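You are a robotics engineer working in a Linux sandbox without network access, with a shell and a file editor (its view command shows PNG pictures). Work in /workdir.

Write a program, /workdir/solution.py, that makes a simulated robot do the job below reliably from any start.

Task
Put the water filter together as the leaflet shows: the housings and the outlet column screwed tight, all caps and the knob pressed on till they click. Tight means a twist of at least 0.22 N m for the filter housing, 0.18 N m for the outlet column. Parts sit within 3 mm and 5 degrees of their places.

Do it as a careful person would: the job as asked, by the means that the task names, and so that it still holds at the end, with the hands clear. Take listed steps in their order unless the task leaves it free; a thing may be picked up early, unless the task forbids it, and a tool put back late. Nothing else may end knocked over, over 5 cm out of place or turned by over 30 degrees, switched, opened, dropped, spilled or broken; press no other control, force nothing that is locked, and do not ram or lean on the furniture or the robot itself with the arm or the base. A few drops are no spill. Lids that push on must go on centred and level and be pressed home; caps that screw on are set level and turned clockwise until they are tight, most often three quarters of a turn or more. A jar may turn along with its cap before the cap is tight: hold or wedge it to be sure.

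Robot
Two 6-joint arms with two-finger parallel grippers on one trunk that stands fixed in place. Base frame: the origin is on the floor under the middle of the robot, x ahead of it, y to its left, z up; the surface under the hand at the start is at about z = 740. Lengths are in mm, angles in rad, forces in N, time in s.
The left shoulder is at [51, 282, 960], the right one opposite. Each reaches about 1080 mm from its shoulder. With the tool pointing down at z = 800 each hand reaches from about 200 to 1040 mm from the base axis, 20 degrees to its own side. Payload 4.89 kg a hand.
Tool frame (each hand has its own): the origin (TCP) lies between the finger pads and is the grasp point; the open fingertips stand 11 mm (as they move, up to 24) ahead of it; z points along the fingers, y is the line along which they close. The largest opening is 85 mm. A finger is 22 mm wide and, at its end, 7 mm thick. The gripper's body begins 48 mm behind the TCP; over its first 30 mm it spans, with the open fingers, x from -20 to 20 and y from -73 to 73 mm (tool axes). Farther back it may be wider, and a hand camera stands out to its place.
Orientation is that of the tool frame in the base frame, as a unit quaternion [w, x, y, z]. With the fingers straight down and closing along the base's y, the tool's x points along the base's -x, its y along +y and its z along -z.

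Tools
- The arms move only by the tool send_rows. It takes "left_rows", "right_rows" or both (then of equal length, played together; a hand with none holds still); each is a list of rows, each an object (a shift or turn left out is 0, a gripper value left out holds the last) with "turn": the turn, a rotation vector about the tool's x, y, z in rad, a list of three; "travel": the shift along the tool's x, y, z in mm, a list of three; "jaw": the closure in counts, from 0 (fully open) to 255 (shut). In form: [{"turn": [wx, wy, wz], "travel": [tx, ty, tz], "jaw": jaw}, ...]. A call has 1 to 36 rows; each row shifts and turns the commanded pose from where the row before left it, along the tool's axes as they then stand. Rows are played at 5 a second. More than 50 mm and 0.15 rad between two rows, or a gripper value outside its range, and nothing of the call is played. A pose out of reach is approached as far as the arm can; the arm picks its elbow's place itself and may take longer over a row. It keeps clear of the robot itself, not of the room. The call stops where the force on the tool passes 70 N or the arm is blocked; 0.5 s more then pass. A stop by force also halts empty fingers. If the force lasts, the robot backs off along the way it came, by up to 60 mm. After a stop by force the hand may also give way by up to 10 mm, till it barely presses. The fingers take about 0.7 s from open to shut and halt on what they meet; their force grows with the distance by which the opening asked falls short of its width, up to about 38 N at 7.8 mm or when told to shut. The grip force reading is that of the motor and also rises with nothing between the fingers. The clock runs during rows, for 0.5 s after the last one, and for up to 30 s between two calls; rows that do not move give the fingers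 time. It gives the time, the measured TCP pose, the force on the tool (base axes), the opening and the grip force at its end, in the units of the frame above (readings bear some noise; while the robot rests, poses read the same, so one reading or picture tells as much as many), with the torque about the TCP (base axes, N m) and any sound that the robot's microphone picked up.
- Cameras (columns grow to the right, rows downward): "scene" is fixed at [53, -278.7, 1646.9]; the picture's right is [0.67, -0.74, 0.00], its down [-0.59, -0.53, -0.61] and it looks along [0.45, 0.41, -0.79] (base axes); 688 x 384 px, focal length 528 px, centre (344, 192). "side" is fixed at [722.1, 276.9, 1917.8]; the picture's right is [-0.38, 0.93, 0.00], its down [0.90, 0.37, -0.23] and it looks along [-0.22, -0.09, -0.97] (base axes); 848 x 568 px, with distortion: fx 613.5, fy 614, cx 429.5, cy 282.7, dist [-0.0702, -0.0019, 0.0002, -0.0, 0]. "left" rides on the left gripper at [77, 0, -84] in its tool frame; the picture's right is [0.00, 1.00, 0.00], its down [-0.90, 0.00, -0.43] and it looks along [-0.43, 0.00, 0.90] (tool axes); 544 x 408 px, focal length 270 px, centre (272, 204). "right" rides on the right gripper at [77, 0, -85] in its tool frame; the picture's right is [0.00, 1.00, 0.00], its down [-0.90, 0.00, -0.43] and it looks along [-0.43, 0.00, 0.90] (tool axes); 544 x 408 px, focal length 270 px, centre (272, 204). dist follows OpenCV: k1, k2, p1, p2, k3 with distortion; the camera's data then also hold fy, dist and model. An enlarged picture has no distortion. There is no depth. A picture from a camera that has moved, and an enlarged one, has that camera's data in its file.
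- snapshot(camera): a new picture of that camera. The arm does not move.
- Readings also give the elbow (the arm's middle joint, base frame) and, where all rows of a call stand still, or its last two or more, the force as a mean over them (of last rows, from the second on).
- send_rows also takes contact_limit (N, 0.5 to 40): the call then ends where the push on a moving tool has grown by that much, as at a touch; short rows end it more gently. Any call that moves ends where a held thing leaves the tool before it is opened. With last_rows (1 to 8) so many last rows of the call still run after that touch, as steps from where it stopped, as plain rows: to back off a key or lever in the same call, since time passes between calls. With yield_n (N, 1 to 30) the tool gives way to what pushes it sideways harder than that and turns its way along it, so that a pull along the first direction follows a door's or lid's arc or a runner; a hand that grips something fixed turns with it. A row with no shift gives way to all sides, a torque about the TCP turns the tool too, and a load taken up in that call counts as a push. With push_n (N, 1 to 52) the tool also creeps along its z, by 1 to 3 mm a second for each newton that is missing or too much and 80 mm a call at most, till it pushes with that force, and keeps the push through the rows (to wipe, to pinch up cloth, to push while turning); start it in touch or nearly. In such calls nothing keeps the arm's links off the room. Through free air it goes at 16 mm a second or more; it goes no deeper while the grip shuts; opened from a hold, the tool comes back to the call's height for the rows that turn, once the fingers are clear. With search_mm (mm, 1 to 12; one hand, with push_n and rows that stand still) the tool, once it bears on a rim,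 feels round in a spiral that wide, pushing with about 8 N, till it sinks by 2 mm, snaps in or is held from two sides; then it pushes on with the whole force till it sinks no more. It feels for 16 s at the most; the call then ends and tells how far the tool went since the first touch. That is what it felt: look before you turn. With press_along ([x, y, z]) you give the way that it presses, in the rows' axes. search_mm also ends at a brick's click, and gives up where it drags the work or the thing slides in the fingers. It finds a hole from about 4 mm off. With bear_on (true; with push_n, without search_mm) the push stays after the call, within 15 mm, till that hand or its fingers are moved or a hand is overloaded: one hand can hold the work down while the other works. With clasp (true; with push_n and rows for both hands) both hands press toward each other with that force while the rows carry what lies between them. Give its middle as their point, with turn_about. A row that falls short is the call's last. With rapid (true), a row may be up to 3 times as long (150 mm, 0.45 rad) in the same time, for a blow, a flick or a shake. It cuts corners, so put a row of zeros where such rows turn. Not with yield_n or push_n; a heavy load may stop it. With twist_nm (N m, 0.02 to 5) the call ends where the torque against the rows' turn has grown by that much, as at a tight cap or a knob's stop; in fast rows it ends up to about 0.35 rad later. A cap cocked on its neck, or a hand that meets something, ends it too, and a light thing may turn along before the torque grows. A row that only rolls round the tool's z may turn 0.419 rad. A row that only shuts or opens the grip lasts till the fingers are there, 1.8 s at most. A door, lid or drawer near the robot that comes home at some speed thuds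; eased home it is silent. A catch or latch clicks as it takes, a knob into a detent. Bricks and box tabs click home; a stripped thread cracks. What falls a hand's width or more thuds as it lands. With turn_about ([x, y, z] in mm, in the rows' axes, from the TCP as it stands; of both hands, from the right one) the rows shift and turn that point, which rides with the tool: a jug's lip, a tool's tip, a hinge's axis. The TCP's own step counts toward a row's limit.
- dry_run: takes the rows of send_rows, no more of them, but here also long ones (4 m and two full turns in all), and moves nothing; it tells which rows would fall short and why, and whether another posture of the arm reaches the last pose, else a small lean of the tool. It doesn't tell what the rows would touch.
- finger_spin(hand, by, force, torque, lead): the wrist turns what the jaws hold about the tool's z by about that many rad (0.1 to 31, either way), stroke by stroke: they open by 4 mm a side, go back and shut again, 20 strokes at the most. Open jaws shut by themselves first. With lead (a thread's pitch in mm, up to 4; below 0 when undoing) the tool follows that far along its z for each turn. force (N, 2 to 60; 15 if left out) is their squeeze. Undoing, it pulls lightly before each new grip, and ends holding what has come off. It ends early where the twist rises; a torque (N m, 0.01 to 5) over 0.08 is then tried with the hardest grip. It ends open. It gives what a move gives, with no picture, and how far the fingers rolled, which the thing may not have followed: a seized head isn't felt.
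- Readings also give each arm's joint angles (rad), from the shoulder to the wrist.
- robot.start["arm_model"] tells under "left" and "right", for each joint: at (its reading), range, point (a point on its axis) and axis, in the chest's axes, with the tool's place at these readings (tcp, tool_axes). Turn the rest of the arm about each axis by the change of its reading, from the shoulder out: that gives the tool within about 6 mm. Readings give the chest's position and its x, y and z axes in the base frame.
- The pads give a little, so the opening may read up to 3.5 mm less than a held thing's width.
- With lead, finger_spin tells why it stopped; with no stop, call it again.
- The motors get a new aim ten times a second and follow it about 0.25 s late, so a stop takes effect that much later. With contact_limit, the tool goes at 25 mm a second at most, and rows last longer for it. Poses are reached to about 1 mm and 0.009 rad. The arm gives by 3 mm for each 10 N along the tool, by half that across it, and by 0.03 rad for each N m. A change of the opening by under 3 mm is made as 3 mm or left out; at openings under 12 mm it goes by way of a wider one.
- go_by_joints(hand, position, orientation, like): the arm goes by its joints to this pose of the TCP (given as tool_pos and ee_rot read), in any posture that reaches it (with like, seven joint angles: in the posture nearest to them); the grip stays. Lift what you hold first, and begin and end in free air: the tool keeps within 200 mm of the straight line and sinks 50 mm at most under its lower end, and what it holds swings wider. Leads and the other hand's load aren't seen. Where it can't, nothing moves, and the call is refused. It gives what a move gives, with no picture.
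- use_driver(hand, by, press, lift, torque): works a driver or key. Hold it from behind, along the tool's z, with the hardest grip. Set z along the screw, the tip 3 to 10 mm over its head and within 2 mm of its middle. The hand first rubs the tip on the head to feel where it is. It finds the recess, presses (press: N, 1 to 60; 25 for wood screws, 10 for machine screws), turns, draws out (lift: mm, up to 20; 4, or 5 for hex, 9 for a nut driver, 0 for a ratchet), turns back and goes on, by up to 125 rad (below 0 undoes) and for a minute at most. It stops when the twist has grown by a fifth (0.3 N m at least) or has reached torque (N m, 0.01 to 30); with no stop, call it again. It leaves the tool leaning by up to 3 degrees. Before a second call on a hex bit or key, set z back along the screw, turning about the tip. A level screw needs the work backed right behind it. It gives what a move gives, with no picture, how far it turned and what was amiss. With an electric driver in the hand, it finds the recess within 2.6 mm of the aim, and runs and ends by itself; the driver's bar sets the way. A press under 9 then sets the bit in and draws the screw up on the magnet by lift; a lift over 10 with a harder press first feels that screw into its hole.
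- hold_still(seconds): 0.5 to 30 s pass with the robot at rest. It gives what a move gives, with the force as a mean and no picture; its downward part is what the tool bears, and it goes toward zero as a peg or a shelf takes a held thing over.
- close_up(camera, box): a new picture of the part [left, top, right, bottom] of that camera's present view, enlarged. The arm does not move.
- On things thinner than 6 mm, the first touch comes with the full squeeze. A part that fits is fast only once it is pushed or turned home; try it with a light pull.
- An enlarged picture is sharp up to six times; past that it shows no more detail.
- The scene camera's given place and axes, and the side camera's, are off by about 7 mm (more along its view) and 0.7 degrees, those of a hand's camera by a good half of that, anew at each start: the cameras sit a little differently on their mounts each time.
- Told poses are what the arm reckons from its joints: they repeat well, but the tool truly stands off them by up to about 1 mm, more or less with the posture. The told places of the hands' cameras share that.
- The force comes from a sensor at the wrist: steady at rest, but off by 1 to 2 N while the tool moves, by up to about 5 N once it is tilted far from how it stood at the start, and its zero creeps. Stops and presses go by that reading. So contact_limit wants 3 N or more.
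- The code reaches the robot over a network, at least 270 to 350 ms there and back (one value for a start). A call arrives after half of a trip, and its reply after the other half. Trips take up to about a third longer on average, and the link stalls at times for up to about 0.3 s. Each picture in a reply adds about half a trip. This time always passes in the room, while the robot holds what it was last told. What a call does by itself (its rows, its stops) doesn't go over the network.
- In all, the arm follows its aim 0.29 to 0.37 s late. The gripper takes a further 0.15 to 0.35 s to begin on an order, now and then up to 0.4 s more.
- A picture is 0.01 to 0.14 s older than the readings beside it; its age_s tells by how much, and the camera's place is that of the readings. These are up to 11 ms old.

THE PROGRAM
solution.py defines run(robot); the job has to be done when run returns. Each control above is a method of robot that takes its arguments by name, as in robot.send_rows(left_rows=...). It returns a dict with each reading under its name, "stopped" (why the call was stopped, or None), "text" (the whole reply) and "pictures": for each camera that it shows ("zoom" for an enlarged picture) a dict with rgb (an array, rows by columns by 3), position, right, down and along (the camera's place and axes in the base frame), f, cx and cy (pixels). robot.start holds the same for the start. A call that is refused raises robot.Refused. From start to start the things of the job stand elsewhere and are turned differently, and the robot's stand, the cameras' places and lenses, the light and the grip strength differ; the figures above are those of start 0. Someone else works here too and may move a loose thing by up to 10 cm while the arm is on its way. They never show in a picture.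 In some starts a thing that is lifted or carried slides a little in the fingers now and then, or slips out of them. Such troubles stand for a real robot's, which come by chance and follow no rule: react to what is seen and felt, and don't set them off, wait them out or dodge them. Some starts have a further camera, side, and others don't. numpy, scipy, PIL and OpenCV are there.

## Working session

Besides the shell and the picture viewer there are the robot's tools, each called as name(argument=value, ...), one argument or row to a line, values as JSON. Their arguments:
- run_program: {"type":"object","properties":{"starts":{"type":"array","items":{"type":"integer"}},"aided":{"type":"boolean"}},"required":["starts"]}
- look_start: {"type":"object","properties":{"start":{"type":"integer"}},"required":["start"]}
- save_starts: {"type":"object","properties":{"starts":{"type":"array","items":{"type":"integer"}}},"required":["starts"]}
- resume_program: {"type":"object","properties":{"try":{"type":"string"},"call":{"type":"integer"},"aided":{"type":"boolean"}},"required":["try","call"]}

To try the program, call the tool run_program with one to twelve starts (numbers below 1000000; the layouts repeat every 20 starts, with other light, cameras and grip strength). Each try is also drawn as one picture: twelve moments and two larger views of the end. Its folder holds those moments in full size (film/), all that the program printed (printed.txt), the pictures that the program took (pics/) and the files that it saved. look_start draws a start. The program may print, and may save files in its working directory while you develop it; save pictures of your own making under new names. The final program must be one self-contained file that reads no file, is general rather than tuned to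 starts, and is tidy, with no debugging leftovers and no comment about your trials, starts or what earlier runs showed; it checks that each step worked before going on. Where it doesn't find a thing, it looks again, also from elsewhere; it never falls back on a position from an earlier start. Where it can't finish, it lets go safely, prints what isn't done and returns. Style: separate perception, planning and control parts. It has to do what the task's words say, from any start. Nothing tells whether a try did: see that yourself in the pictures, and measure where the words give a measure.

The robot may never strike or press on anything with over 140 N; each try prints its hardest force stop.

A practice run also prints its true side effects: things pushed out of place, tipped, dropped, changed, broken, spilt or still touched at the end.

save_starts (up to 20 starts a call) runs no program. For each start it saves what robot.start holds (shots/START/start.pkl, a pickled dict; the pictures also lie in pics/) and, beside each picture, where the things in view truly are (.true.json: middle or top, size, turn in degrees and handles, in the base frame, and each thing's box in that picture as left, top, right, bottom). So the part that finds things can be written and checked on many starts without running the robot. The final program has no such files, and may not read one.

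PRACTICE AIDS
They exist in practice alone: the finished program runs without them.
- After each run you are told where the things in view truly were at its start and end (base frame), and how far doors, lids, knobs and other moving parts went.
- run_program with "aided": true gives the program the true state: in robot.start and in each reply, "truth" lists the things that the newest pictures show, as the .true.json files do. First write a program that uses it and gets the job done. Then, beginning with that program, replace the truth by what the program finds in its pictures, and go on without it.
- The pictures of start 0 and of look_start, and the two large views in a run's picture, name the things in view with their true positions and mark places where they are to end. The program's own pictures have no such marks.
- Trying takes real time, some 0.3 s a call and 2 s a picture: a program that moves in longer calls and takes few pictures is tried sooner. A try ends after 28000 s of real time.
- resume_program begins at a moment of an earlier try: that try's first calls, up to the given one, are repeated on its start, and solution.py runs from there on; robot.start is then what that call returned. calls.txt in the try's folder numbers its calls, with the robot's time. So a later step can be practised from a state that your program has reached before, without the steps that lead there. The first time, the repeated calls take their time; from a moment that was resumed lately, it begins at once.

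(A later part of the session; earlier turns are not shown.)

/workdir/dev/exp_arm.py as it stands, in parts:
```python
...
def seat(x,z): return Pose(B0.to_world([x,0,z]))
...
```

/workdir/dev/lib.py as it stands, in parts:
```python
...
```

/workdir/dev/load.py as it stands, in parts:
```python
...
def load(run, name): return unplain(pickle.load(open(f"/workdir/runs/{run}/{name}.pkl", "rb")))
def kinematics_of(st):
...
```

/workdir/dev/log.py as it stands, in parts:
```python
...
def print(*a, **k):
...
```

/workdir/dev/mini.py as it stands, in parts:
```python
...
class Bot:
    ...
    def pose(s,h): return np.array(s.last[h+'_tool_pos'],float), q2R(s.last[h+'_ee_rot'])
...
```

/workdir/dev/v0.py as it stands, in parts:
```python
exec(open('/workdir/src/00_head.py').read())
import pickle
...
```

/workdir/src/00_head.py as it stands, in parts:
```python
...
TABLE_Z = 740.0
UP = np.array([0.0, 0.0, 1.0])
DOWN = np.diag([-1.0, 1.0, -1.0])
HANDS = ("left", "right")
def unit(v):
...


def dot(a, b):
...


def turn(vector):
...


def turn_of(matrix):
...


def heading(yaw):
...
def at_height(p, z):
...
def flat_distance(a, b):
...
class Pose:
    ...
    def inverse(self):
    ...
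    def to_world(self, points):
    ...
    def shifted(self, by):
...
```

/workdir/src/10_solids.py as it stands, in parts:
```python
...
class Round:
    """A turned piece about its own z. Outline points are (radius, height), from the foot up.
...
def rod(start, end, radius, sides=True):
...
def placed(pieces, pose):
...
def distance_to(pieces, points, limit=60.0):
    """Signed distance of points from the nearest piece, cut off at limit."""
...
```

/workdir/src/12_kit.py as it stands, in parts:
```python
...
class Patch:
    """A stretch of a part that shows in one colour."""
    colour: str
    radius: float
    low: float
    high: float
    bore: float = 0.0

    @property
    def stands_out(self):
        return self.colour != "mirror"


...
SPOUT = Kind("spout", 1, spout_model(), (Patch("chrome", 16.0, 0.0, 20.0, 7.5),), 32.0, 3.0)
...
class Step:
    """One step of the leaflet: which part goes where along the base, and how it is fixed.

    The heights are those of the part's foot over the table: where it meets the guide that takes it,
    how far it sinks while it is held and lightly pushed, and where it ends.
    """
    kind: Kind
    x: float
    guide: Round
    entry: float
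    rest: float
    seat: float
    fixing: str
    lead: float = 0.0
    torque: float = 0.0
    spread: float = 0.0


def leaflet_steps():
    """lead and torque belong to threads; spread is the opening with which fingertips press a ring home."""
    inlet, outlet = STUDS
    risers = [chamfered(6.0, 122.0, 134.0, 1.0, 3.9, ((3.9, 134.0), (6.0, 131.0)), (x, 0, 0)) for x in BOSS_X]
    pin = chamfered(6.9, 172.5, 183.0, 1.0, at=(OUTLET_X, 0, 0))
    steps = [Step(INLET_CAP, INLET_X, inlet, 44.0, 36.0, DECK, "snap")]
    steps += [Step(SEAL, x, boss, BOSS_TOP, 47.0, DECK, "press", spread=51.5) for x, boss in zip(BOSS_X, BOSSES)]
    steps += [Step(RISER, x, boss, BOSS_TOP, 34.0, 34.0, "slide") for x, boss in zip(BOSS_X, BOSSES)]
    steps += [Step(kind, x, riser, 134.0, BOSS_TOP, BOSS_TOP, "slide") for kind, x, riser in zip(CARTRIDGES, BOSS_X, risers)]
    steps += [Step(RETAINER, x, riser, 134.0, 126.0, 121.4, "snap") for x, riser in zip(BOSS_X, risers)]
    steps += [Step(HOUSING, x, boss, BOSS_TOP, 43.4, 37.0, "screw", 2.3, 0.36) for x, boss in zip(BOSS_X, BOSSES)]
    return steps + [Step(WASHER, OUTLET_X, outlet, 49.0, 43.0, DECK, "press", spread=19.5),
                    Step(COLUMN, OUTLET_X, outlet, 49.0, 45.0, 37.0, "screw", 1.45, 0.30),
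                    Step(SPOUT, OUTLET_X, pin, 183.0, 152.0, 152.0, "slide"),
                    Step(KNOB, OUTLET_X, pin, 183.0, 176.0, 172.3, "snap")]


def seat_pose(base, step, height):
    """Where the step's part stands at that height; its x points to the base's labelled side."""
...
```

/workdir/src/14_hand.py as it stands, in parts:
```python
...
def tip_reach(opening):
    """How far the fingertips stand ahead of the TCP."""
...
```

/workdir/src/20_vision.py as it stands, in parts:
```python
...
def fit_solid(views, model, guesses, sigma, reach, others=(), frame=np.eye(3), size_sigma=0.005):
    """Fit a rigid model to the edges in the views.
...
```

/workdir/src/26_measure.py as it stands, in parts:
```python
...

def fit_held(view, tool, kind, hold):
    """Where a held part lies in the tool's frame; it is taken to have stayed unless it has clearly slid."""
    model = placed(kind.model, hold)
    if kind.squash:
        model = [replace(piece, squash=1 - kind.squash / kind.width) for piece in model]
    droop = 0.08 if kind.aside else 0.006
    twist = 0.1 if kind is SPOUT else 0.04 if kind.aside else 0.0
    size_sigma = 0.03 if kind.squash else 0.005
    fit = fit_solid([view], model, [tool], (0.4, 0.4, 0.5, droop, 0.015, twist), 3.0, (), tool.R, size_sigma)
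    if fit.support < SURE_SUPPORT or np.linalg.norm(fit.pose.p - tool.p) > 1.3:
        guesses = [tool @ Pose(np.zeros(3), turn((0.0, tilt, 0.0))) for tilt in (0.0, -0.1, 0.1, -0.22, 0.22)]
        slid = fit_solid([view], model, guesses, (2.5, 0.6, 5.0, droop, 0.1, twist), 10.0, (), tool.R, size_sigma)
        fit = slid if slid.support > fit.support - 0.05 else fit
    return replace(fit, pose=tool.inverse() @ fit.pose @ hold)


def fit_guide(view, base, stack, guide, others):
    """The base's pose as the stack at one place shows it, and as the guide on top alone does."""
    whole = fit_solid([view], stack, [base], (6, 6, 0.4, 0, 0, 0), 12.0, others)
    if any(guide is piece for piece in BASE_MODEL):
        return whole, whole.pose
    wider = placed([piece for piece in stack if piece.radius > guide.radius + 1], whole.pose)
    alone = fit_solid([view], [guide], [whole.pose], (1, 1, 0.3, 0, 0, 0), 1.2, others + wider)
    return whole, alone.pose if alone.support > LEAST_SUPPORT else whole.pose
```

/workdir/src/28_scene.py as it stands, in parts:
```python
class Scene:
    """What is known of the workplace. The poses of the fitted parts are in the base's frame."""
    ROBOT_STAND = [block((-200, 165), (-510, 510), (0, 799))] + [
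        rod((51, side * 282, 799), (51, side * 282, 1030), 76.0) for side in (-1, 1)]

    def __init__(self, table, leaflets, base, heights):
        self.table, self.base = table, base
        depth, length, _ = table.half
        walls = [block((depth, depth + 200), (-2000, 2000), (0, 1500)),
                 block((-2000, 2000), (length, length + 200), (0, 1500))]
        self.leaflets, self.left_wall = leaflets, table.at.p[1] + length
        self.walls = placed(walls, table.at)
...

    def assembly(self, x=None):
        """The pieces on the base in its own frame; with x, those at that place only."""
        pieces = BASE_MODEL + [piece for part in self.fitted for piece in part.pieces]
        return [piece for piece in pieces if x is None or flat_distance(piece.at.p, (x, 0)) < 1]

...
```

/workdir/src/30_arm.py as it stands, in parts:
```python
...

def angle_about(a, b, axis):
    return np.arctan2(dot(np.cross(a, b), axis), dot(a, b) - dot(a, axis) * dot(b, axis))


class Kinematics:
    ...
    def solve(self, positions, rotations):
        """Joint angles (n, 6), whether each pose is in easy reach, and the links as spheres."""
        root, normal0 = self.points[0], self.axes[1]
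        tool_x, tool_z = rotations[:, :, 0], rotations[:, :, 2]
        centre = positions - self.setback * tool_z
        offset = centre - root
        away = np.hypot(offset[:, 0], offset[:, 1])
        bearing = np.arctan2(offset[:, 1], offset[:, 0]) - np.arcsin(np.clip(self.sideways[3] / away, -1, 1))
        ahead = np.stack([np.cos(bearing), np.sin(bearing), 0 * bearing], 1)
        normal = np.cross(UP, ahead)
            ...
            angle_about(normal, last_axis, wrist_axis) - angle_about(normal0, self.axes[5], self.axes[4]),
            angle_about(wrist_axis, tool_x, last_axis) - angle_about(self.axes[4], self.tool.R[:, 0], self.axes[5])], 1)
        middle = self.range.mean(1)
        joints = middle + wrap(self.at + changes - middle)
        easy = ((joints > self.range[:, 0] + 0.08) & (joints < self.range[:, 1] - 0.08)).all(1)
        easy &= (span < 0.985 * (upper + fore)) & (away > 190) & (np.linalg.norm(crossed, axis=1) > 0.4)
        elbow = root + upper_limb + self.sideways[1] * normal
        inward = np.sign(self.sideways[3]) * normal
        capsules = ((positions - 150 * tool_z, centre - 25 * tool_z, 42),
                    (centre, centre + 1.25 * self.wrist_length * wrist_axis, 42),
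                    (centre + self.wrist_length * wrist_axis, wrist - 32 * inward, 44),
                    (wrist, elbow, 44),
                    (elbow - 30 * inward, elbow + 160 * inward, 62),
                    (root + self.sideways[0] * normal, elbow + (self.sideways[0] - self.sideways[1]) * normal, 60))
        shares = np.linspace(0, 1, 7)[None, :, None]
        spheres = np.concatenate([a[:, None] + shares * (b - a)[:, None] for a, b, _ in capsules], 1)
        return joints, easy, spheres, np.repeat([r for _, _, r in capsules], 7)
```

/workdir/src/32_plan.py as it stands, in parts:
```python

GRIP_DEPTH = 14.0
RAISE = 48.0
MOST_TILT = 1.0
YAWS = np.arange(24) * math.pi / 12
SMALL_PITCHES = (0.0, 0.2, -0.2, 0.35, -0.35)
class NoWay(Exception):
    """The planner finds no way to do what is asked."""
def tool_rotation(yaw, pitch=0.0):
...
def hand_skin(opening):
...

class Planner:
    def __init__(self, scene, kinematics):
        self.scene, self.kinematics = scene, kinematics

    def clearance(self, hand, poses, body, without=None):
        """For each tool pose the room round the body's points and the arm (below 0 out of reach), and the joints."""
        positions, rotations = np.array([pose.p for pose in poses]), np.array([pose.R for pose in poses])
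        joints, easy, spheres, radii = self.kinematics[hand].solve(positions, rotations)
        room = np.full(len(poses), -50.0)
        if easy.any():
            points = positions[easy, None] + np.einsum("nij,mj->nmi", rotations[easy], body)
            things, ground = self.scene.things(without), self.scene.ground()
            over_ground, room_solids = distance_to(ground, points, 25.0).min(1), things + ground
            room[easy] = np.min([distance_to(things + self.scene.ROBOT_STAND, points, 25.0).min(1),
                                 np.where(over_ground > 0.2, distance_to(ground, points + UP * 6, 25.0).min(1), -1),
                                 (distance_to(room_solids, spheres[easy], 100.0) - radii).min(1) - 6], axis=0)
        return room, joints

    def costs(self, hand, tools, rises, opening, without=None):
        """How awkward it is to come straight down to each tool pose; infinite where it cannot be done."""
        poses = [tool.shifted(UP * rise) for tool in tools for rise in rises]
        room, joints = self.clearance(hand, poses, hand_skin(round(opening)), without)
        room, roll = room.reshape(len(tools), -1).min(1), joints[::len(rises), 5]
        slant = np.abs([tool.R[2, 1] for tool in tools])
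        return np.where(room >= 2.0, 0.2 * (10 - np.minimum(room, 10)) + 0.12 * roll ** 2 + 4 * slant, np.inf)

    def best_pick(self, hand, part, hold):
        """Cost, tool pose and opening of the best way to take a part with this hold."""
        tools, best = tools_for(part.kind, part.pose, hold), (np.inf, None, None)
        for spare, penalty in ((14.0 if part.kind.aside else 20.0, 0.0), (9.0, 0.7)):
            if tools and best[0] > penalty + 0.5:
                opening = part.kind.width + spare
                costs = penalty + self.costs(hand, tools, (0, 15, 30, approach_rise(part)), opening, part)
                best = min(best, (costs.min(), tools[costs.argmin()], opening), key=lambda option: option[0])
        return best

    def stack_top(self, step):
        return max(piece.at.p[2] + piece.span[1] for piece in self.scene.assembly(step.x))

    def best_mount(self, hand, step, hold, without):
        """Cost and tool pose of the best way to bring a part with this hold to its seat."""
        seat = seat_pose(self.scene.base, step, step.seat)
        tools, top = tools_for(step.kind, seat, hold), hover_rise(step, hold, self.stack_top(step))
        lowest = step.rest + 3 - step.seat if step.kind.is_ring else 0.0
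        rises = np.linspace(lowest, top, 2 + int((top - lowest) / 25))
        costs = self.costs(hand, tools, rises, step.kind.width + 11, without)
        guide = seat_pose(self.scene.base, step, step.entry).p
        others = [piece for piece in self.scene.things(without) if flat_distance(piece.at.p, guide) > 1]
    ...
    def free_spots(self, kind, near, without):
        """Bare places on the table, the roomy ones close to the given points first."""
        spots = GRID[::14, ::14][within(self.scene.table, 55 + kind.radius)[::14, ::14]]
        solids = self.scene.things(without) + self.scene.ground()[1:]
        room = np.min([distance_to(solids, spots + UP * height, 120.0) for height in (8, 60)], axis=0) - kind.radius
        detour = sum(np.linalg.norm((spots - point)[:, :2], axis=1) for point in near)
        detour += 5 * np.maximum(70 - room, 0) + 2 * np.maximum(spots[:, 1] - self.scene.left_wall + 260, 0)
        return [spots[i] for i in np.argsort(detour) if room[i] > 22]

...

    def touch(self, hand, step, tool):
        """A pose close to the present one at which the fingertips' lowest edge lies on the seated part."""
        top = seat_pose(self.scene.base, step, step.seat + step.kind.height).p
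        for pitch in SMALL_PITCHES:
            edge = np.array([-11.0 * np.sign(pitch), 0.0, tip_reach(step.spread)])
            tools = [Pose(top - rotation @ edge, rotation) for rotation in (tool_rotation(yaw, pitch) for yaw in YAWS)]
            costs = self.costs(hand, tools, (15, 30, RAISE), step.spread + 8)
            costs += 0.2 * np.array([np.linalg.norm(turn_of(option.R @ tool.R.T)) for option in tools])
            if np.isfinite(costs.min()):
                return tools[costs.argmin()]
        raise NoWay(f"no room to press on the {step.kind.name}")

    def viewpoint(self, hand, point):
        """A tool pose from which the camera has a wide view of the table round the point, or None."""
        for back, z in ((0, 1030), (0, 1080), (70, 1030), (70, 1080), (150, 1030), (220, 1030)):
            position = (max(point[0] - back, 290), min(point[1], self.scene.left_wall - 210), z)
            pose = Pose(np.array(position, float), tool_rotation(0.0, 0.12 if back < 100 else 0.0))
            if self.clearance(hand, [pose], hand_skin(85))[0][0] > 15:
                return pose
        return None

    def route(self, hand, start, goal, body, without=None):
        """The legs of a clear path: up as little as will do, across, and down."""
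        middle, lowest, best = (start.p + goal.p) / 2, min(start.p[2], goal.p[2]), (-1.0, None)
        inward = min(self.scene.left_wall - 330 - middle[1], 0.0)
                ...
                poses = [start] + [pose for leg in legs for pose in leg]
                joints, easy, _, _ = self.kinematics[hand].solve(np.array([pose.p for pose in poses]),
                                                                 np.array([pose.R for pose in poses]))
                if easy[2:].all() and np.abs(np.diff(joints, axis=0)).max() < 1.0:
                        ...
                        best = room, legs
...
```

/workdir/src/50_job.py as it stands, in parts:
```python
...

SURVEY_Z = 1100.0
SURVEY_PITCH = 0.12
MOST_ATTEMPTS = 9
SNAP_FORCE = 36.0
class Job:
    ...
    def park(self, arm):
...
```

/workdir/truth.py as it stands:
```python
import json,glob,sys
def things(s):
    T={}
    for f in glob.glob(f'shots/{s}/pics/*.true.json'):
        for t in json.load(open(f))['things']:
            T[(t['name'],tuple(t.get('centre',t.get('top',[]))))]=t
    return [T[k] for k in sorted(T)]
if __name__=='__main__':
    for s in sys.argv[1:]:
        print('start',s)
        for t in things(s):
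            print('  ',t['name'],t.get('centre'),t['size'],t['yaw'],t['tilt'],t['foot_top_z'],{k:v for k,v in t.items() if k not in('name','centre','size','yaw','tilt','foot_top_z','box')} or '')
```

```bash
cd /workdir; for r in runs/02[2-4]_*; do grep -B1 "held thing left" $r/all.txt | grep -v "^--" | awk -v r=$r '{print r, $0}' | grep -v "open 5[12]\." | sed -e 's/real [0-9]* //' -e 's/; the commanded pose is now the measured one//' -e 's/F \[[^]]*\] T \[[^]]*\]//' | cut -c1-260; done | head -30; grep -c "" runs/024_*/log.txt; grep -h "not where" runs/02[2-4]_*/log.txt | wc -l
```

```text
runs/023_start0 c303 t567.2 send_rows left 3 {} aim [ 485.44 -100.61  815.95] at [487.0, -101.2, 816.3]  open 28.9 38.0 {}
runs/023_start0 c304 t570.0 send_rows left 16 {} aim [600.96 214.83 948.09] at [429.2, 52.4, 880.9]  open 0.0 29.5 {'stopped': 'stopped in row 8 (left hand): the held thing left the tool'}
runs/023_start2 c127 t236.5 send_rows right 10 {'push_n': 12.0} aim [612.  139.8 808.5] at [612.6, 140.7, 802.1]  open 53.3 6.1 {}
runs/024_start1 c119 t225.6 send_rows left 1 {} aim [580.8 213.7 803. ] at [580.6, 213.7, 798.2]  open 49.3 0.0 {'stopped': 'stopped in row 1 (left hand): the held thing left the tool'}
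runs/024_start1 c321 t637.5 send_rows left 3 {} aim [529.59 518.36 821.58] at [529.3, 517.7, 821.2]  open 56.1 31.6 {}
runs/024_start1 c322 t641.6 send_rows left 33 {} aim [535.37 465.   881.84] at [526.4, 514.4, 921.4]  open 33.5 1.6 {'stopped': 'stopped in row 5 (left hand): the held thing left the tool', 'heard': 'thud'}
runs/024_start10 c95 t174.5 send_rows left 8 {'contact_limit': 5.0} aim [541.  348.  775.8] at [540.9, 348.0, 791.8]  open 56.2 22.5 {'stopped': 'touch'}
runs/024_start10 c96 t175.9 send_rows left 2 {} aim [540.9 348.  821.8] at [541.1, 348.2, 822.1]  open 50.0 0.1 {'stopped': 'stopped in row 2 (left hand): the held thing left the tool'}
runs/024_start10 c123 t222.8 send_rows left 1 {} aim [528.9 262.4 803.2] at [528.6, 262.4, 798.5]  open 50.7 0.0 {'stopped': 'stopped in row 1 (left hand): the held thing left the tool'}
runs/024_start10 c151 t270.3 send_rows left 10 {'push_n': 12.0} aim [516.1 178.  797.5] at [516.2, 177.6, 797.8]  open 49.2 5.2 {}
runs/024_start10 c152 t271.4 send_rows left 1 {} aim [516.2 177.6 803.8] at [515.8, 177.7, 799.3]  open 48.1 0.1 {'stopped': 'stopped in row 1 (left hand): the held thing left the tool'}
runs/024_start3 c120 t225.0 send_rows left 1 {} aim [598.9 172.1 803.5] at [599.5, 172.5, 798.7]  open 47.5 13.0 {'stopped': 'stopped in row 1 (left hand): the held thing left the tool'}
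runs/024_start5 c89 t165.1 send_rows left 8 {'contact_limit': 5.0} aim [525.8 156.6 783.1] at [525.8, 156.7, 792.4]  open 56.4 11.7 {'stopped': 'touch'}
runs/024_start5 c90 t166.4 send_rows left 2 {} aim [525.8 156.7 822.4] at [525.2, 156.7, 822.2]  open 50.8 0.0 {'stopped': 'stopped in row 2 (left hand): the held thing left the tool'}
runs/024_start5 c160 t288.9 send_rows left 10 {'push_n': 12.0} aim [511.8 -14.5 797.1] at [511.7, -14.6, 796.6]  open 53.6 3.1 {}
runs/024_start7 c105 t198.8 send_rows left 1 {} aim [309.46 310.09 782.46] at [309.7, 310.5, 783.0]  open 6.7 25.4 {}
runs/024_start7 c106 t200.2 send_rows left 3 {} aim [309.46 310.09 830.46] at [308.9, 310.6, 818.9]  open 0.0 20.3 {'stopped': 'stopped in row 3 (left hand): the held thing left the tool'}
runs/024_start9 c97 t184.1 send_rows left 10 {'push_n': 12.0} aim [595.1 364.7 797.6] at [595.2, 364.8, 797.8]  open 49.6 2.8 {}
runs/024_start9 c131 t241.6 send_rows left 1 {} aim [598.1 279.  803.3] at [598.0, 279.0, 798.3]  open 50.3 0.1 {'stopped': 'stopped in row 1 (left hand): the held thing left the tool'}
runs/024_start9 c157 t294.3 send_rows left 8 {'contact_limit': 5.0} aim [599.9 193.2 783.4] at [600.2, 193.2, 793.2]  open 57.1 19.7 {'stopped': 'touch'}
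runs/024_start9 c158 t295.6 send_rows left 2 {} aim [600.2 193.2 823.2] at [599.8, 193.1, 822.4]  open 48.3 0.0 {'stopped': 'stopped in row 2 (left hand): the held thing left the tool'}
runs/024_start9 c163 t306.0 send_rows left 8 {'contact_limit': 5.0} aim [599.7 193.5 778.2] at [599.7, 193.6, 792.5]  open 57.1 19.8 {'stopped': 'touch'}
runs/024_start9 c164 t307.5 send_rows left 2 {} aim [599.7 193.6 822.5] at [600.3, 193.5, 822.5]  open 48.3 0.0 {'stopped': 'stopped in row 2 (left hand): the held thing left the tool'}
runs/024_start1/log.txt:181
runs/024_start10/log.txt:186
runs/024_start3/log.txt:65
runs/024_start4/log.txt:102
runs/024_start5/log.txt:78
runs/024_start6/log.txt:121
runs/024_start7/log.txt:56
runs/024_start8/log.txt:53
runs/024_start9/log.txt:79
3grep: runs/022_start0/all.txt: No such file or directory
```

```bash
cd /workdir; grep -h " right " runs/024_start4/log.txt runs/024_start7/log.txt | cut -c1-150 | head; grep -h "send_rows left" runs/024_start4/all.txt | tail -3 | cut -c1-150;  grep -h "send_rows left" runs/024_start7/all.txt | tail -2 | cut -c1-150; grep -h -B2 "out of reach" runs/024_start7/all.txt | cut -c1-200; python3 truth.py 4 | cut -c1-150 | head -30; cat dev/p1.py
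```

```text
c192 t336 sediment cartridge -100.0 right  [218. 355. 809.] 60/0 60.0 -> [491. 296. 857.] 45/0 cost 0.4 real 537
c194 t344 PRINT Trying again: the right arm was held up: it fell short.
c194 t344 sediment cartridge -100.0 right  [218. 355. 809.] 60/0 60.0 -> [491. 296. 857.] 45/0 cost 0.0 real 548
c195 t346 PRINT Trying again: the right arm was held up: it fell short.
c195 t346 sediment cartridge -100.0 right  [218. 355. 809.] 60/0 60.0 -> [491. 296. 857.] 45/0 cost 0.0 real 551
c196 t348 PRINT Trying again: the right arm was held up: it fell short.
c196 t348 sediment cartridge -100.0 right  [218. 355. 809.] 60/0 60.0 -> [491. 296. 857.] 45/0 cost 0.0 real 554
c197 t349 PRINT Trying again: the right arm was held up: it fell short.
c197 t349 sediment cartridge -100.0 right  [218. 355. 809.] 60/0 60.0 -> [491. 296. 857.] 45/0 cost 0.0 real 558
c198 t351 PRINT Trying again: the right arm was held up: it fell short.
c191 t334.5 real 535 send_rows left 1 {} aim [493.7 124.8 872.5] at [493.0, 125.5, 872.7] F [0.7, -0.3, 1.1] T [0.05, 0.1, 0.0] open 23.6 0.0 {}
c192 t336.0 real 537 send_rows left 3 {} aim [493.7 124.8 920.5] at [493.1, 125.3, 920.9] F [0.0, 0.1, -0.5] T [0.0, 0.0, -0.03] open 23.6 0.1 {}
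c193 t339.8 real 542 send_rows left 11 {} aim [ 330.    517.51 1100.  ] at [329.7, 517.7, 1098.4] F [-0.2, 0.3, 0.8] T [-0.02, -0.04, -0.01] open 23.6
c107 t202.0 real 330 send_rows left 1 {} aim [308.9 310.6 818.9] at [309.0, 310.5, 819.1] F [-0.1, 0.2, -0.6] T [-0.02, -0.01, -0.01] open 16.8 0.1 {}
c108 t207.3 real 337 send_rows left 8 {} aim [ 330.    517.49 1100.  ] at [329.8, 517.7, 1099.8] F [-0.9, -0.6, 0.2] T [0.09, -0.14, -0.02] open 16.8 
c107 t202.0 real 330 send_rows left 1 {} aim [308.9 310.6 818.9] at [309.0, 310.5, 819.1] F [-0.1, 0.2, -0.6] T [-0.02, -0.01, -0.01] open 16.8 0.1 {}
c108 t207.3 real 337 send_rows left 8 {} aim [ 330.    517.49 1100.  ] at [329.8, 517.7, 1099.8] F [-0.9, -0.6, 0.2] T [0.09, -0.14, -0.02] open 16.8 0.0 {}
c109 t214.2 real 343 send_rows right 30 {} aim [276.06 390.73 829.74] at [307.8, 335.1, 848.0] F [0.0, 0.2, 0.7] T [-0.02, 0.0, -0.02] open 20.9 0.0 {'right hand out of reach, approached as far as the
c110 t216.8 real 346 send_rows right 2 {} aim [276.06 390.73 829.74] at [308.1, 335.0, 848.2] F [0.0, -0.2, 0.7] T [0.03, 0.0, -0.02] open 20.9 0.1 {'right hand out of reach, approached as far as the 
c111 t219.4 real 350 send_rows right 2 {} aim [276.06 390.73 829.74] at [308.1, 335.0, 848.2] F [0.0, -0.1, 0.7] T [0.0, 0.0, -0.02] open 20.9 0.0 {'right hand out of reach, approached as far as the a
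start 4
   carbon cartridge [281.0, 561.0, 776.0] [40.0, 40.0, 72.0] -177.0 0 [740.0, 812.0] 
   filter base [493.0, 197.0, 764.0] [360.0, 100.0, 49.0] -89.0 0 [740.0, 789.0] 
   filter housing [330.0, 488.0, 769.0] [58.0, 58.0, 114.0] 175.0 90 [739.0, 798.0] 
   filter housing [455.0, 644.0, 769.0] [58.0, 58.0, 114.0] -104.0 90 [739.0, 798.0] 
   filter spout [377.0, -88.0, 760.0] [32.0, 110.0, 40.0] -94.0 0 [740.0, 780.0] 
   housing seal [300.0, 339.0, 758.0] [57.0, 57.0, 5.0] -89.0 0 [756.0, 761.0] 
   housing seal [302.0, 251.0, 758.0] [57.0, 57.0, 5.0] -89.0 0 [756.0, 761.0] 
   housing seal [304.0, 163.0, 758.0] [57.0, 57.0, 5.0] -89.0 0 [756.0, 761.0] 
   outlet washer [306.0, 97.0, 758.0] [28.0, 27.0, 5.0] -89.0 0 [756.0, 761.0] 
   resin cartridge [210.0, 281.0, 776.0] [40.0, 40.0, 72.0] -179.0 0 [740.0, 812.0] 
   retainer cap [388.0, -175.0, 748.0] [29.0, 28.0, 16.0] -105.0 0 [740.0, 756.0] 
   retainer cap [470.0, -179.0, 748.0] [29.0, 28.0, 16.0] 14.0 0 [740.0, 756.0] 
   riser pipe [437.0, -30.0, 798.0] [12.0, 12.0, 100.0] -90.0 0 [748.0, 848.0] 
   riser pipe [482.0, -30.0, 798.0] [12.0, 12.0, 100.0] -90.0 0 [748.0, 848.0] 
   riser pipe [527.0, -30.0, 798.0] [12.0, 12.0, 100.0] -90.0 0 [748.0, 848.0] 
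   sediment cartridge [219.0, 355.0, 776.0] [40.0, 40.0, 72.0] 19.0 0 [740.0, 812.0] 
import sys
args=sys.argv[1:]; sys.argv=sys.argv[:1]; __name__='x'
exec(open('/workdir/dev/s1.py').read())
def scene_of(st):
    D=pickle.load(open(f'/workdir/runs/006_start{st}/data.pkl','rb')); V=[]
    for h,pic,rd in D['survey']:
        T=Pose(np.array(rd[h+'_tool_pos']),q2R(rd[h+'_ee_rot'])); V.append(View(pic,h,Pose(*CAL[st][h]),placed(hand_model(85)[:7],T)))
    S=Survey(V,{h:table_tone([v for v in V if v.hand==h]) for h in HANDS})
    table=S.table_top(); B=S.base(within(table,0),BASE_MODEL).pose; S.ignore(placed([SLAB],B)); leaf=S.leaflets(table)
    parts,H=S.kit(table,B,leaf); sc=Scene(table,leaf,B,H); sc.add_kit(parts,H)
    s=D['start']; chest=Pose(np.array(s['chest position'],float),np.array(s['chest axes'],float).T)
    return sc,{h:Kinematics(s['arm_model'][h],chest) for h in HANDS}
ang=lambda T:'%4.0f/%3.0f'%(math.degrees(wrap(yaw_of(T.R[:,1])-math.pi/2)),math.degrees(math.asin(T.R[2,0])))
def simulate(sc,K,verbose):
    P=Planner(sc,K); hand='left'; at={'left':Pose(np.array([400,300,1100.]),DOWN),'right':Pose(np.array([330,-480,1100.]),DOWN)}; line=''
    for step in leaflet_steps():
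        for k in range(4):
            t0=time.time()
            try:
                T=P.transfer(step,[p for p in sc.loose if p.kind is step.kind],hand); hand=T.hand; t1=time.time()
                P.route(hand,at[hand],T.pick.shifted(UP*approach_rise(T.part)),hand_skin(round(T.opening)),T.part)
                sc.loose.remove(T.part)
                body=np.r_[hand_skin(round(step.kind.width)),skin(placed(step.kind.model,T.hold))]
                goal=T.place.shifted(UP*(RAISE if T.staged else hover_rise(step,T.hold,P.stack_top(step))))
                legs=P.route(hand,T.pick.shifted(UP*RAISE),goal,body); at[hand]=goal.shifted(UP*30)
                if step.fixing!='slide' and not T.staged: tt=P.touch(hand,step,T.place)
            except NoWay as e:
                print('   FAIL',step.kind.name,e,[p.middle.round() for p in sc.loose if p.kind is step.kind]); break
            if verbose or T.cost>3 or time.time()-t0>8 or (T.staged and step.kind is not HOUSING): print('  ',step.kind.name,hand,'STAGE' if T.staged else '',T.pick.p.round(),ang(T.pick),T.opening,'->',T.place.p.round(),ang(T.place),'cost %.1f'%T.cost,'z %.0f'%max(p.p[2] for p in legs[1]),'t %.1f %.1f'%(t1-t0,time.time()-t1), ang(tt) if step.fixing!='slide' and not T.staged else '')
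            line+=hand[0].upper() if T.staged else hand[0]
            if not T.staged: break
            sc.loose.append(Part(step.kind,T.place@T.hold))
        sc.fitted.append(Part(step.kind,seat_pose(NOFIX,step,step.seat)))
    print('  ',line)
for st in map(int,args):
    t=time.time(); sc,K=scene_of(st); print('start',st,errors(st,sc.loose)); simulate(sc,K,len(args)==1); print('   t=%.0f'%(time.time()-t))
```

```bash
cd /workdir; grep -h "seal .*right" runs/024_start7/log.txt | head -2 | cut -c1-120; cat > dev/k2.py <<'EOF'
exec(open('/workdir/dev/load.py').read())
def sph(K,pose):
    j,e,s,r=K.solve(pose.p[None],pose.R[None]); return s[0],r,j[0],e[0]
for st,p,yaws in ((4,(238.9,182.7,905.8),(60,)),(7,(308,335,848),(0,30,60,90,-30,-60,-90,180))):
    K=kinematics_of(st); park=Pose(np.array([330,517.5,1100.]),DOWN)
    sl,rl,jl,_=sph(K['left'],park)
    if st==4: print(sl[::7],sl[6::7])
    for yaw in yaws:
        T=Pose(np.array(p,float),tool_rotation(math.radians(yaw)))
        sr,rr,j,e=sph(K['right'],T)
        D=np.linalg.norm(sl[:,None]-sr[None],axis=2)-rl[:,None]-rr[None]; i,k=np.unravel_index(D.argmin(),D.shape)
        H=T.to_world(hand_skin(60)); Dh=(np.linalg.norm(sl[:,None]-H[None],axis=2)-rl[:,None]).min()
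        Hl=park.to_world(hand_skin(20)); Dl=(np.linalg.norm(sr[:,None]-Hl[None],axis=2)-rr[:,None]).min()
        print(st,yaw,'links %.0f'%D.min(),i//7,k//7,sl[i],sr[k],'right hand-left links %.0f'%Dh,'left hand-right links %.0f'%Dl)
EOF
python3 dev/k2.py
```

```text
c107 t202 seal -14.0 right  [276. 391. 782.] 45/0 20.4 -> [429. 269. 798.] 45/0 cost 2.3 real 331
c109 t214 seal -14.0 right  [276. 391. 782.] 45/0 20.4 -> [429. 269. 798.] 45/0 cost 1.9 real 344
[[ 330.    517.5  1250.  ]
 [ 330.    517.5  1342.01]
 [ 262.59  443.63 1342.01]
 [ 168.75  529.27 1342.01]
 [-116.95  260.68 1312.83]
 [ 161.7   327.07  960.  ]] [[ 330.    517.5  1367.01]
 [ 245.73  425.16 1342.01]
 [ 145.11  550.84 1342.01]
 [ -94.79  240.46 1312.83]
 [  23.39  132.61 1312.83]
 [   2.02  152.11 1312.83]]
4 60 links 54 5 0 [ 108.47  268.75 1077.61] [ 238.9  182.7 1075.3] right hand-left links 24 left hand-right links 235
7 0 links 46 5 1 [ 108.75  268.67 1077.31] [ 249.5   224.53 1090.  ] right hand-left links -12 left hand-right links 77
7 30 links 46 5 1 [ 108.75  268.67 1077.31] [ 249.5   224.53 1090.  ] right hand-left links -2 left hand-right links 77
7 60 links 46 5 1 [ 108.75  268.67 1077.31] [ 249.5   224.53 1090.  ] right hand-left links 21 left hand-right links 77
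7 90 links 46 5 1 [ 108.75  268.67 1077.31] [ 249.5   224.53 1090.  ] right hand-left links 17 left hand-right links 77
7 -30 links 46 5 1 [ 108.75  268.67 1077.31] [ 249.5   224.53 1090.  ] right hand-left links 7 left hand-right links 77
7 -60 links 46 5 1 [ 108.75  268.67 1077.31] [ 249.5   224.53 1090.  ] right hand-left links 18 left hand-right links 77
7 -90 links 46 5 1 [ 108.75  268.67 1077.31] [ 249.5   224.53 1090.  ] right hand-left links 17 left hand-right links 77
7 180 links 46 5 1 [ 108.75  268.67 1077.31] [ 249.5   224.53 1090.  ] right hand-left links 32 left hand-right links 77
```

```bash
cd /workdir; cat > /tmp/a.py <<'EOF'
exec(open('/workdir/dev/load.py').read())
for st in (0,4,7,13):
    K=kinematics_of(st); s=pickle.load(open(f'/workdir/shots/{st}/start.pkl','rb'))
    print(st,s['chest position'],K['left'].points.round().tolist(),np.round(K['left'].sideways),K['left'].wrist_length,s['left_elbow'])
print(np.round(K['right'].points).tolist(),np.round(K['right'].sideways), s['right_elbow'],K['left'].range)
EOF
python3 /tmp/a.py
```

```text
0 [-0.0, 0.1, 960.0] [[60.0, 420.0, 960.0], [51.0, 282.0, 960.0], [20.0, 416.0, 1383.0], [406.0, 391.0, 1318.0], [398.0, 264.0, 1318.0], [497.0, 258.0, 1218.0]] [-138.   -7.   -7. -134.] -99.98326008268147 [20.0, 416.0, 1382.9]
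4 [-0.1, 0.1, 960.0] [[60.0, 420.0, 960.0], [69.0, 282.0, 960.0], [48.0, 412.0, 1385.0], [421.0, 439.0, 1266.0], [430.0, 312.0, 1266.0], [530.0, 319.0, 1166.0]] [-138.   -7.   -7. -134.] -100.00595568991858 [48.0, 411.9, 1384.7]
7 [-0.1, 0.0, 959.7] [[60.0, 420.0, 960.0], [84.0, 284.0, 960.0], [52.0, 411.0, 1385.0], [417.0, 478.0, 1258.0], [439.0, 352.0, 1258.0], [538.0, 370.0, 1158.0]] [-138.   -7.   -7. -134.] -99.99172644281784 [51.9, 410.9, 1384.9]
13 [0.1, -0.0, 960.2] [[60.0, 420.0, 960.0], [106.0, 290.0, 960.0], [130.0, 437.0, 1379.0], [488.0, 563.0, 1284.0], [530.0, 443.0, 1284.0], [624.0, 476.0, 1184.0]] [-138.   -7.   -7. -134.] -99.98846145586121 [129.1, 436.8, 1378.8]
[[60.0, -420.0, 960.0], [18.0, -289.0, 960.0], [187.0, -372.0, 1363.0], [550.0, -254.0, 1273.0], [511.0, -133.0, 1273.0], [606.0, -102.0, 1173.0]] [138.   7.   7. 134.] [187.0, -371.2, 1362.9] [[-2.97  2.97]
 [-1.66  1.95]
 [ 0.03  2.86]
 [-1.15  4.76]
 [-2.97  2.97]
 [-3.05  3.05]]
```

```bash
cd /workdir; cat > dev/ed.py <<'EOF'
def sub(f,a,b):
    f='/workdir/src/'+f if '/' not in f else f
    s=open(f).read(); assert s.count(a)==1,(f,s.count(a),a); open(f,'w').write(s.replace(a,b))
def between(f,start,end,new):
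    """replaces from start (inclusive) up to end (exclusive; None = end of file)"""
    f='/workdir/src/'+f if '/' not in f else f
    s=open(f).read(); assert s.count(start)==1,(f,s.count(start),start); i=s.index(start); j=len(s) if end is None else s.index(end,i+1)
    open(f,'w').write(s[:i]+new+s[j:])
EOF
cp -r src /tmp/src_024; python3 - <<'EOF'
exec(open('/workdir/dev/ed.py').read())
# kit
sub('12_kit.py','''    torque: float = 0.0
    spread: float = 0.0
''','''    torque: float = 0.0

    @property
    def is_pierced(self):
        """Whether the guide stands out of the seated part's top."""
        return self.entry > self.seat + self.kind.height
''')
sub('12_kit.py','''    """lead and torque belong to threads; spread is the opening with which fingertips press a ring home."""
''','')
sub('12_kit.py','''how far it sinks while it is held and lightly pushed, and where it ends.
''','''how far it sinks while it is held and lightly pushed, and where it ends. lead and torque belong
    to threads.
''')
sub('12_kit.py','DECK, "press", spread=51.5)','DECK, "drop")')
sub('12_kit.py','DECK, "press", spread=19.5)','DECK, "drop")')
# measure
between('26_measure.py','def fit_held(','def fit_guide(','''def fit_held(view, tool, kind, hold):
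    """Where a held part lies in the tool's frame; it is taken to have stayed unless it has clearly slid."""
    model = placed(kind.model, hold)
    if kind.squash:
        model = [replace(piece, squash=1 - kind.squash / kind.width) for piece in model]
    droop = 0.08 if kind.aside else 0.006
    twist = 0.1 if kind is SPOUT else 0.04 if kind.aside else 0.0
    size_sigma = 0.03 if kind.squash else 0.005
    stayed = fit_solid([view], model, [tool], (0.4, 0.4, 0.5, droop, 0.015, twist), 3.0, (), tool.R, size_sigma)
    guesses = [tool @ Pose(np.zeros(3), turn((0.0, tilt, 0.0))) for tilt in (0.0, -0.1, 0.1, -0.22, 0.22, -0.36, 0.36)]
    slid = fit_solid([view], model, guesses, (2.5, 0.6, 5.0, droop, 0.1, twist), 10.0, (), tool.R, size_sigma)
    fit = likelier(stayed, slid, 0.0 if np.linalg.norm(stayed.pose.p - tool.p) > 2.0 else 0.06)
    return replace(fit, pose=tool.inverse() @ fit.pose @ hold)


def fit_seated(view, kind, seat, others):
    """Where a part lies that has been let go on its guide; a ring may hang cocked."""
    twist, lean = 0.15 * (kind is SPOUT), 0.1 if kind.is_ring else 0.01
    home = fit_solid([view], kind.model, [seat], (0.5, 0.5, 0.7, 0.01, 0.01, twist), 2.0, others)
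    guesses = [seat.shifted(UP * rise) for rise in (4.0, 8.0, 12.0, 16.0)]
    if kind.is_ring:
        guesses += [Pose(seat.p + UP * rise, turn(tilt * heading(yaw)))
                    for rise, tilt in ((8.0, 0.3), (13.0, 0.15)) for yaw in np.arange(8) * math.pi / 4]
    return likelier(home, fit_solid([view], kind.model, guesses, (1, 1, 4, lean, lean, twist), 2.0, others), 0.06)


def shows_socket(view, part):
    """Whether a cap that is taken for upright has its hole on top."""
    radius, top = part.kind.socket, part.kind.height
    rim = Round(((radius, top - 0.1), (radius, top)), rims=((radius, top),), sides=False)
    return fit_solid([view], [rim], [part.pose], (0.5, 0.5, 0.3, 0, 0, 0), 1.0, size_sigma=0.1).support > 0.4


''')
sub('26_measure.py','def fit_held(','''def likelier(expected, other, lead):
    """The expected fit, unless the other has more support by that lead."""
    return other if other.support > expected.support + lead else expected


def fit_held(''')
# scene
sub('28_scene.py','rod((51, side * 282, 799), (51, side * 282, 1030), 76.0)','rod((60, side * 420, 799), (60, side * 420, 1030), 76.0)')
sub('28_scene.py','''    def assembly(self''','''    def loose_of(self, kind):
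        return [part for part in self.loose if part.kind is kind]

    def lacks(self, kind):
        """Whether a part of this kind is neither fitted nor known to lie anywhere."""
        return sum(part.kind is kind for part in self.loose + self.fitted) < kind.count

    def assembly(self''')
# kinematics
between('30_arm.py','        capsules = (',None,'''        shoulder = root + self.sideways[0] * normal
        links = ((positions - 150 * tool_z, centre - 25 * tool_z),
                 (centre, centre + 1.25 * self.wrist_length * wrist_axis),
                 (centre + self.wrist_length * wrist_axis, wrist - 32 * inward),
                 (wrist, elbow),
                 (elbow - 30 * inward, elbow + 160 * inward),
                 (shoulder - 140 * inward, shoulder + 20 * inward),
                 (shoulder, shoulder + upper_limb))
        return joints, easy, np.moveaxis(np.array(links), 2, 0)

    def solids(self, pose, margin):
        """The arm and its hand at a tool pose, thickened by the margin."""
        links = self.solve(pose.p[None], pose.R[None])[2][0]
        rods = [rod(a - radius * unit(b - a), b + radius * unit(b - a), radius + margin)
                for (a, b), radius in zip(links, LINK_RADII)]
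        return rods + [rod(pose.to_world(UP * 25), pose.to_world(-UP * 150), 95 + margin)]
''')
sub('30_arm.py','"""Joint angles (n, 6), whether each pose is in easy reach, and the links as spheres."""','"""Joint angles (n, 6), whether each pose is in easy reach, and the ends of the links (n, 7, 2, 3)."""')
sub('30_arm.py','def angle_about(','''LINK_RADII = np.array([42.0, 42.0, 44.0, 44.0, 62.0, 64.0, 60.0])


def distance_to_line(points, start, end):
    along = end - start
    share = np.clip(dot(points - start, along) / dot(along, along), 0, 1)
    return np.linalg.norm(points - start - share[..., None] * along, axis=-1)


def angle_about(''')
# planner
between('32_plan.py','class Planner:','    def best_pick(','''class Planner:
    """Plans for one arm at a time, with the other at its rest. shunned holds what has proved to be blocked."""

    def __init__(self, scene, kinematics):
        self.scene, self.kinematics, self.shunned, self.shunned_spots = scene, kinematics, [], []
        self.rest = {"left": Pose(np.array([330.0, min(520.0, scene.left_wall - 230), SURVEY_Z]), DOWN),
                     "right": Pose(np.array([330.0, -480.0, SURVEY_Z]), DOWN)}
        self.other_arm = {hand: kinematics[other].solids(self.rest[other], 30.0) for hand, other in (HANDS, HANDS[::-1])}

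    def clearance(self, hand, poses, body, without=None):
        """For each tool pose the room round the body's points and the arm (below 0 out of reach), and the joints."""
        positions, rotations = np.array([pose.p for pose in poses]), np.array([pose.R for pose in poses])
        joints, easy, links = self.kinematics[hand].solve(positions, rotations)
        room = np.full(len(poses), -50.0)
        if easy.any():
            points = positions[easy, None] + np.einsum("nij,mj->nmi", rotations[easy], body)
            starts, ends = links[easy, :, :1], links[easy, :, 1:]
            spheres, radii = starts + np.linspace(0, 1, 7)[:, None] * (ends - starts), LINK_RADII[:, None]
            things, ground, other_arm = self.scene.things(without), self.scene.ground(), self.other_arm[hand]
            over_ground = distance_to(ground, points, 25.0).min(1)
            room[easy] = np.min([
                distance_to(things + self.scene.ROBOT_STAND + other_arm, points, 25.0).min(1),
                np.where(over_ground > 0.2, distance_to(ground, points + UP * 6, 25.0).min(1), -1),
                (distance_to(things + ground, spheres, 100.0) - radii).min((1, 2)) - 6,
                (distance_to(other_arm, spheres, 120.0) - radii).min((1, 2)) - 24,
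                distance_to_line(points[:, ::4], starts[:, -1], ends[:, -1]).min(1) - LINK_RADII[-1] - 20], axis=0)
        return room, joints

    def costs(self, hand, tools, rises, opening, without=None):
        """How awkward it is to come straight down to each tool pose; infinite where it cannot be done."""
        poses = [tool.shifted(UP * rise) for tool in tools for rise in rises]
        room, joints = self.clearance(hand, poses, hand_skin(round(opening)), without)
        room, roll = room.reshape(len(tools), -1).min(1), joints[::len(rises), 5]
        slant = np.abs([tool.R[2, 1] for tool in tools])
        blocked = [sum(whose == hand and flat_distance(pose.p, tool.p) < 30 and angle_between(pose, tool) < 0.4
                       for whose, pose in self.shunned) for tool in tools]
        cost = 0.2 * (10 - np.minimum(room, 10)) + 0.12 * roll ** 2 + 4 * slant + 5 * np.array(blocked)
        return np.where(room >= 2.0, cost, np.inf)

''')
sub('00_head.py','''    @property
    def axis(self):''','''    @property
    def axis(self):''')
open('/workdir/src/00_head.py','a').write('''

def angle_between(a, b):
    return float(np.linalg.norm(turn_of(a.R @ b.R.T)))
''')
sub('32_plan.py','GRIP_DEPTH = 14.0\n','SURVEY_Z = 1100.0\nGRIP_DEPTH = 14.0\n')
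sub('32_plan.py','''        solids = self.scene.things(without) + self.scene.ground()[1:]
''','''        solids = self.scene.things(without) + self.scene.ground()[1:]
        solids += [rod(at_height(spot, TABLE_Z), at_height(spot, TABLE_Z + 60), 70.0) for spot in self.shunned_spots]
''')
between('32_plan.py','    def touch(','    def viewpoint(','''    def touch(self, hand, step, tool, side):
        """A pose near the tool's at which the shut fingertips lie on the seated part.

        That is at its middle or, if the guide stands out there, beside the guide toward side.
        """
        top = seat_pose(self.scene.base, step, step.seat + step.kind.height).p
        for pitch in SMALL_PITCHES:
            if step.is_pierced:
                yaws = [side + swing + flip for swing in (0.0, 0.4, -0.4) for flip in (0.0, math.pi)]
                signs = [sign for _ in range(3) for sign in (1, -1) if sign * pitch <= 0]
                yaws = [yaw for yaw, sign in zip(yaws, (1, -1) * 3) if sign * pitch <= 0]
                tools = [Pose(top + sign * (step.guide.radius + 1.4) * heading(yaw), tool_rotation(yaw, pitch))
                         @ Pose(-np.array([11.0 * sign, 0.0, tip_reach(0.0)])) for yaw, sign in zip(yaws, signs)]
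            else:
                tools = [Pose(top, tool_rotation(yaw, pitch))
                         @ Pose(-np.array([-11.0 * np.sign(pitch), 0.0, tip_reach(0.0)])) for yaw in YAWS]
            costs = self.costs(hand, tools, (15, 30, RAISE), 0.0)
            costs += 0.2 * np.array([angle_between(option, tool) for option in tools])
            if np.isfinite(costs.min()):
                return tools[costs.argmin()]
        raise NoWay(f"no room to press on the {step.kind.name}")

''')
sub('32_plan.py','joints, easy, _, _ = self.kinematics[hand].solve(np.array([pose.p for pose in poses]),\n                                                                 np.array([pose.R for pose in poses]))',
 'joints, easy, _ = self.kinematics[hand].solve(np.array([pose.p for pose in poses]),\n                                                              np.array([pose.R for pose in poses]))')
EOF
python3 - <<'EOF'
exec(open('/workdir/dev/lib.py').read())
for pitch in (0.2,-0.2):
    R=tool_rotation(0,pitch); print(pitch,'x',R[:,0],'z',R[:,2], 'corner z', (R@np.array([11,0,24.]))[2], (R@np.array([-11,0,24.]))[2])
EOF
```

```text
0.2 x [-0.98  0.    0.2 ] z [-0.2   0.   -0.98] corner z -21.336235229444128 -25.706960506935474
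-0.2 x [-0.98  0.   -0.2 ] z [ 0.2   0.   -0.98] corner z -25.706960506935474 -21.336235229444128
```

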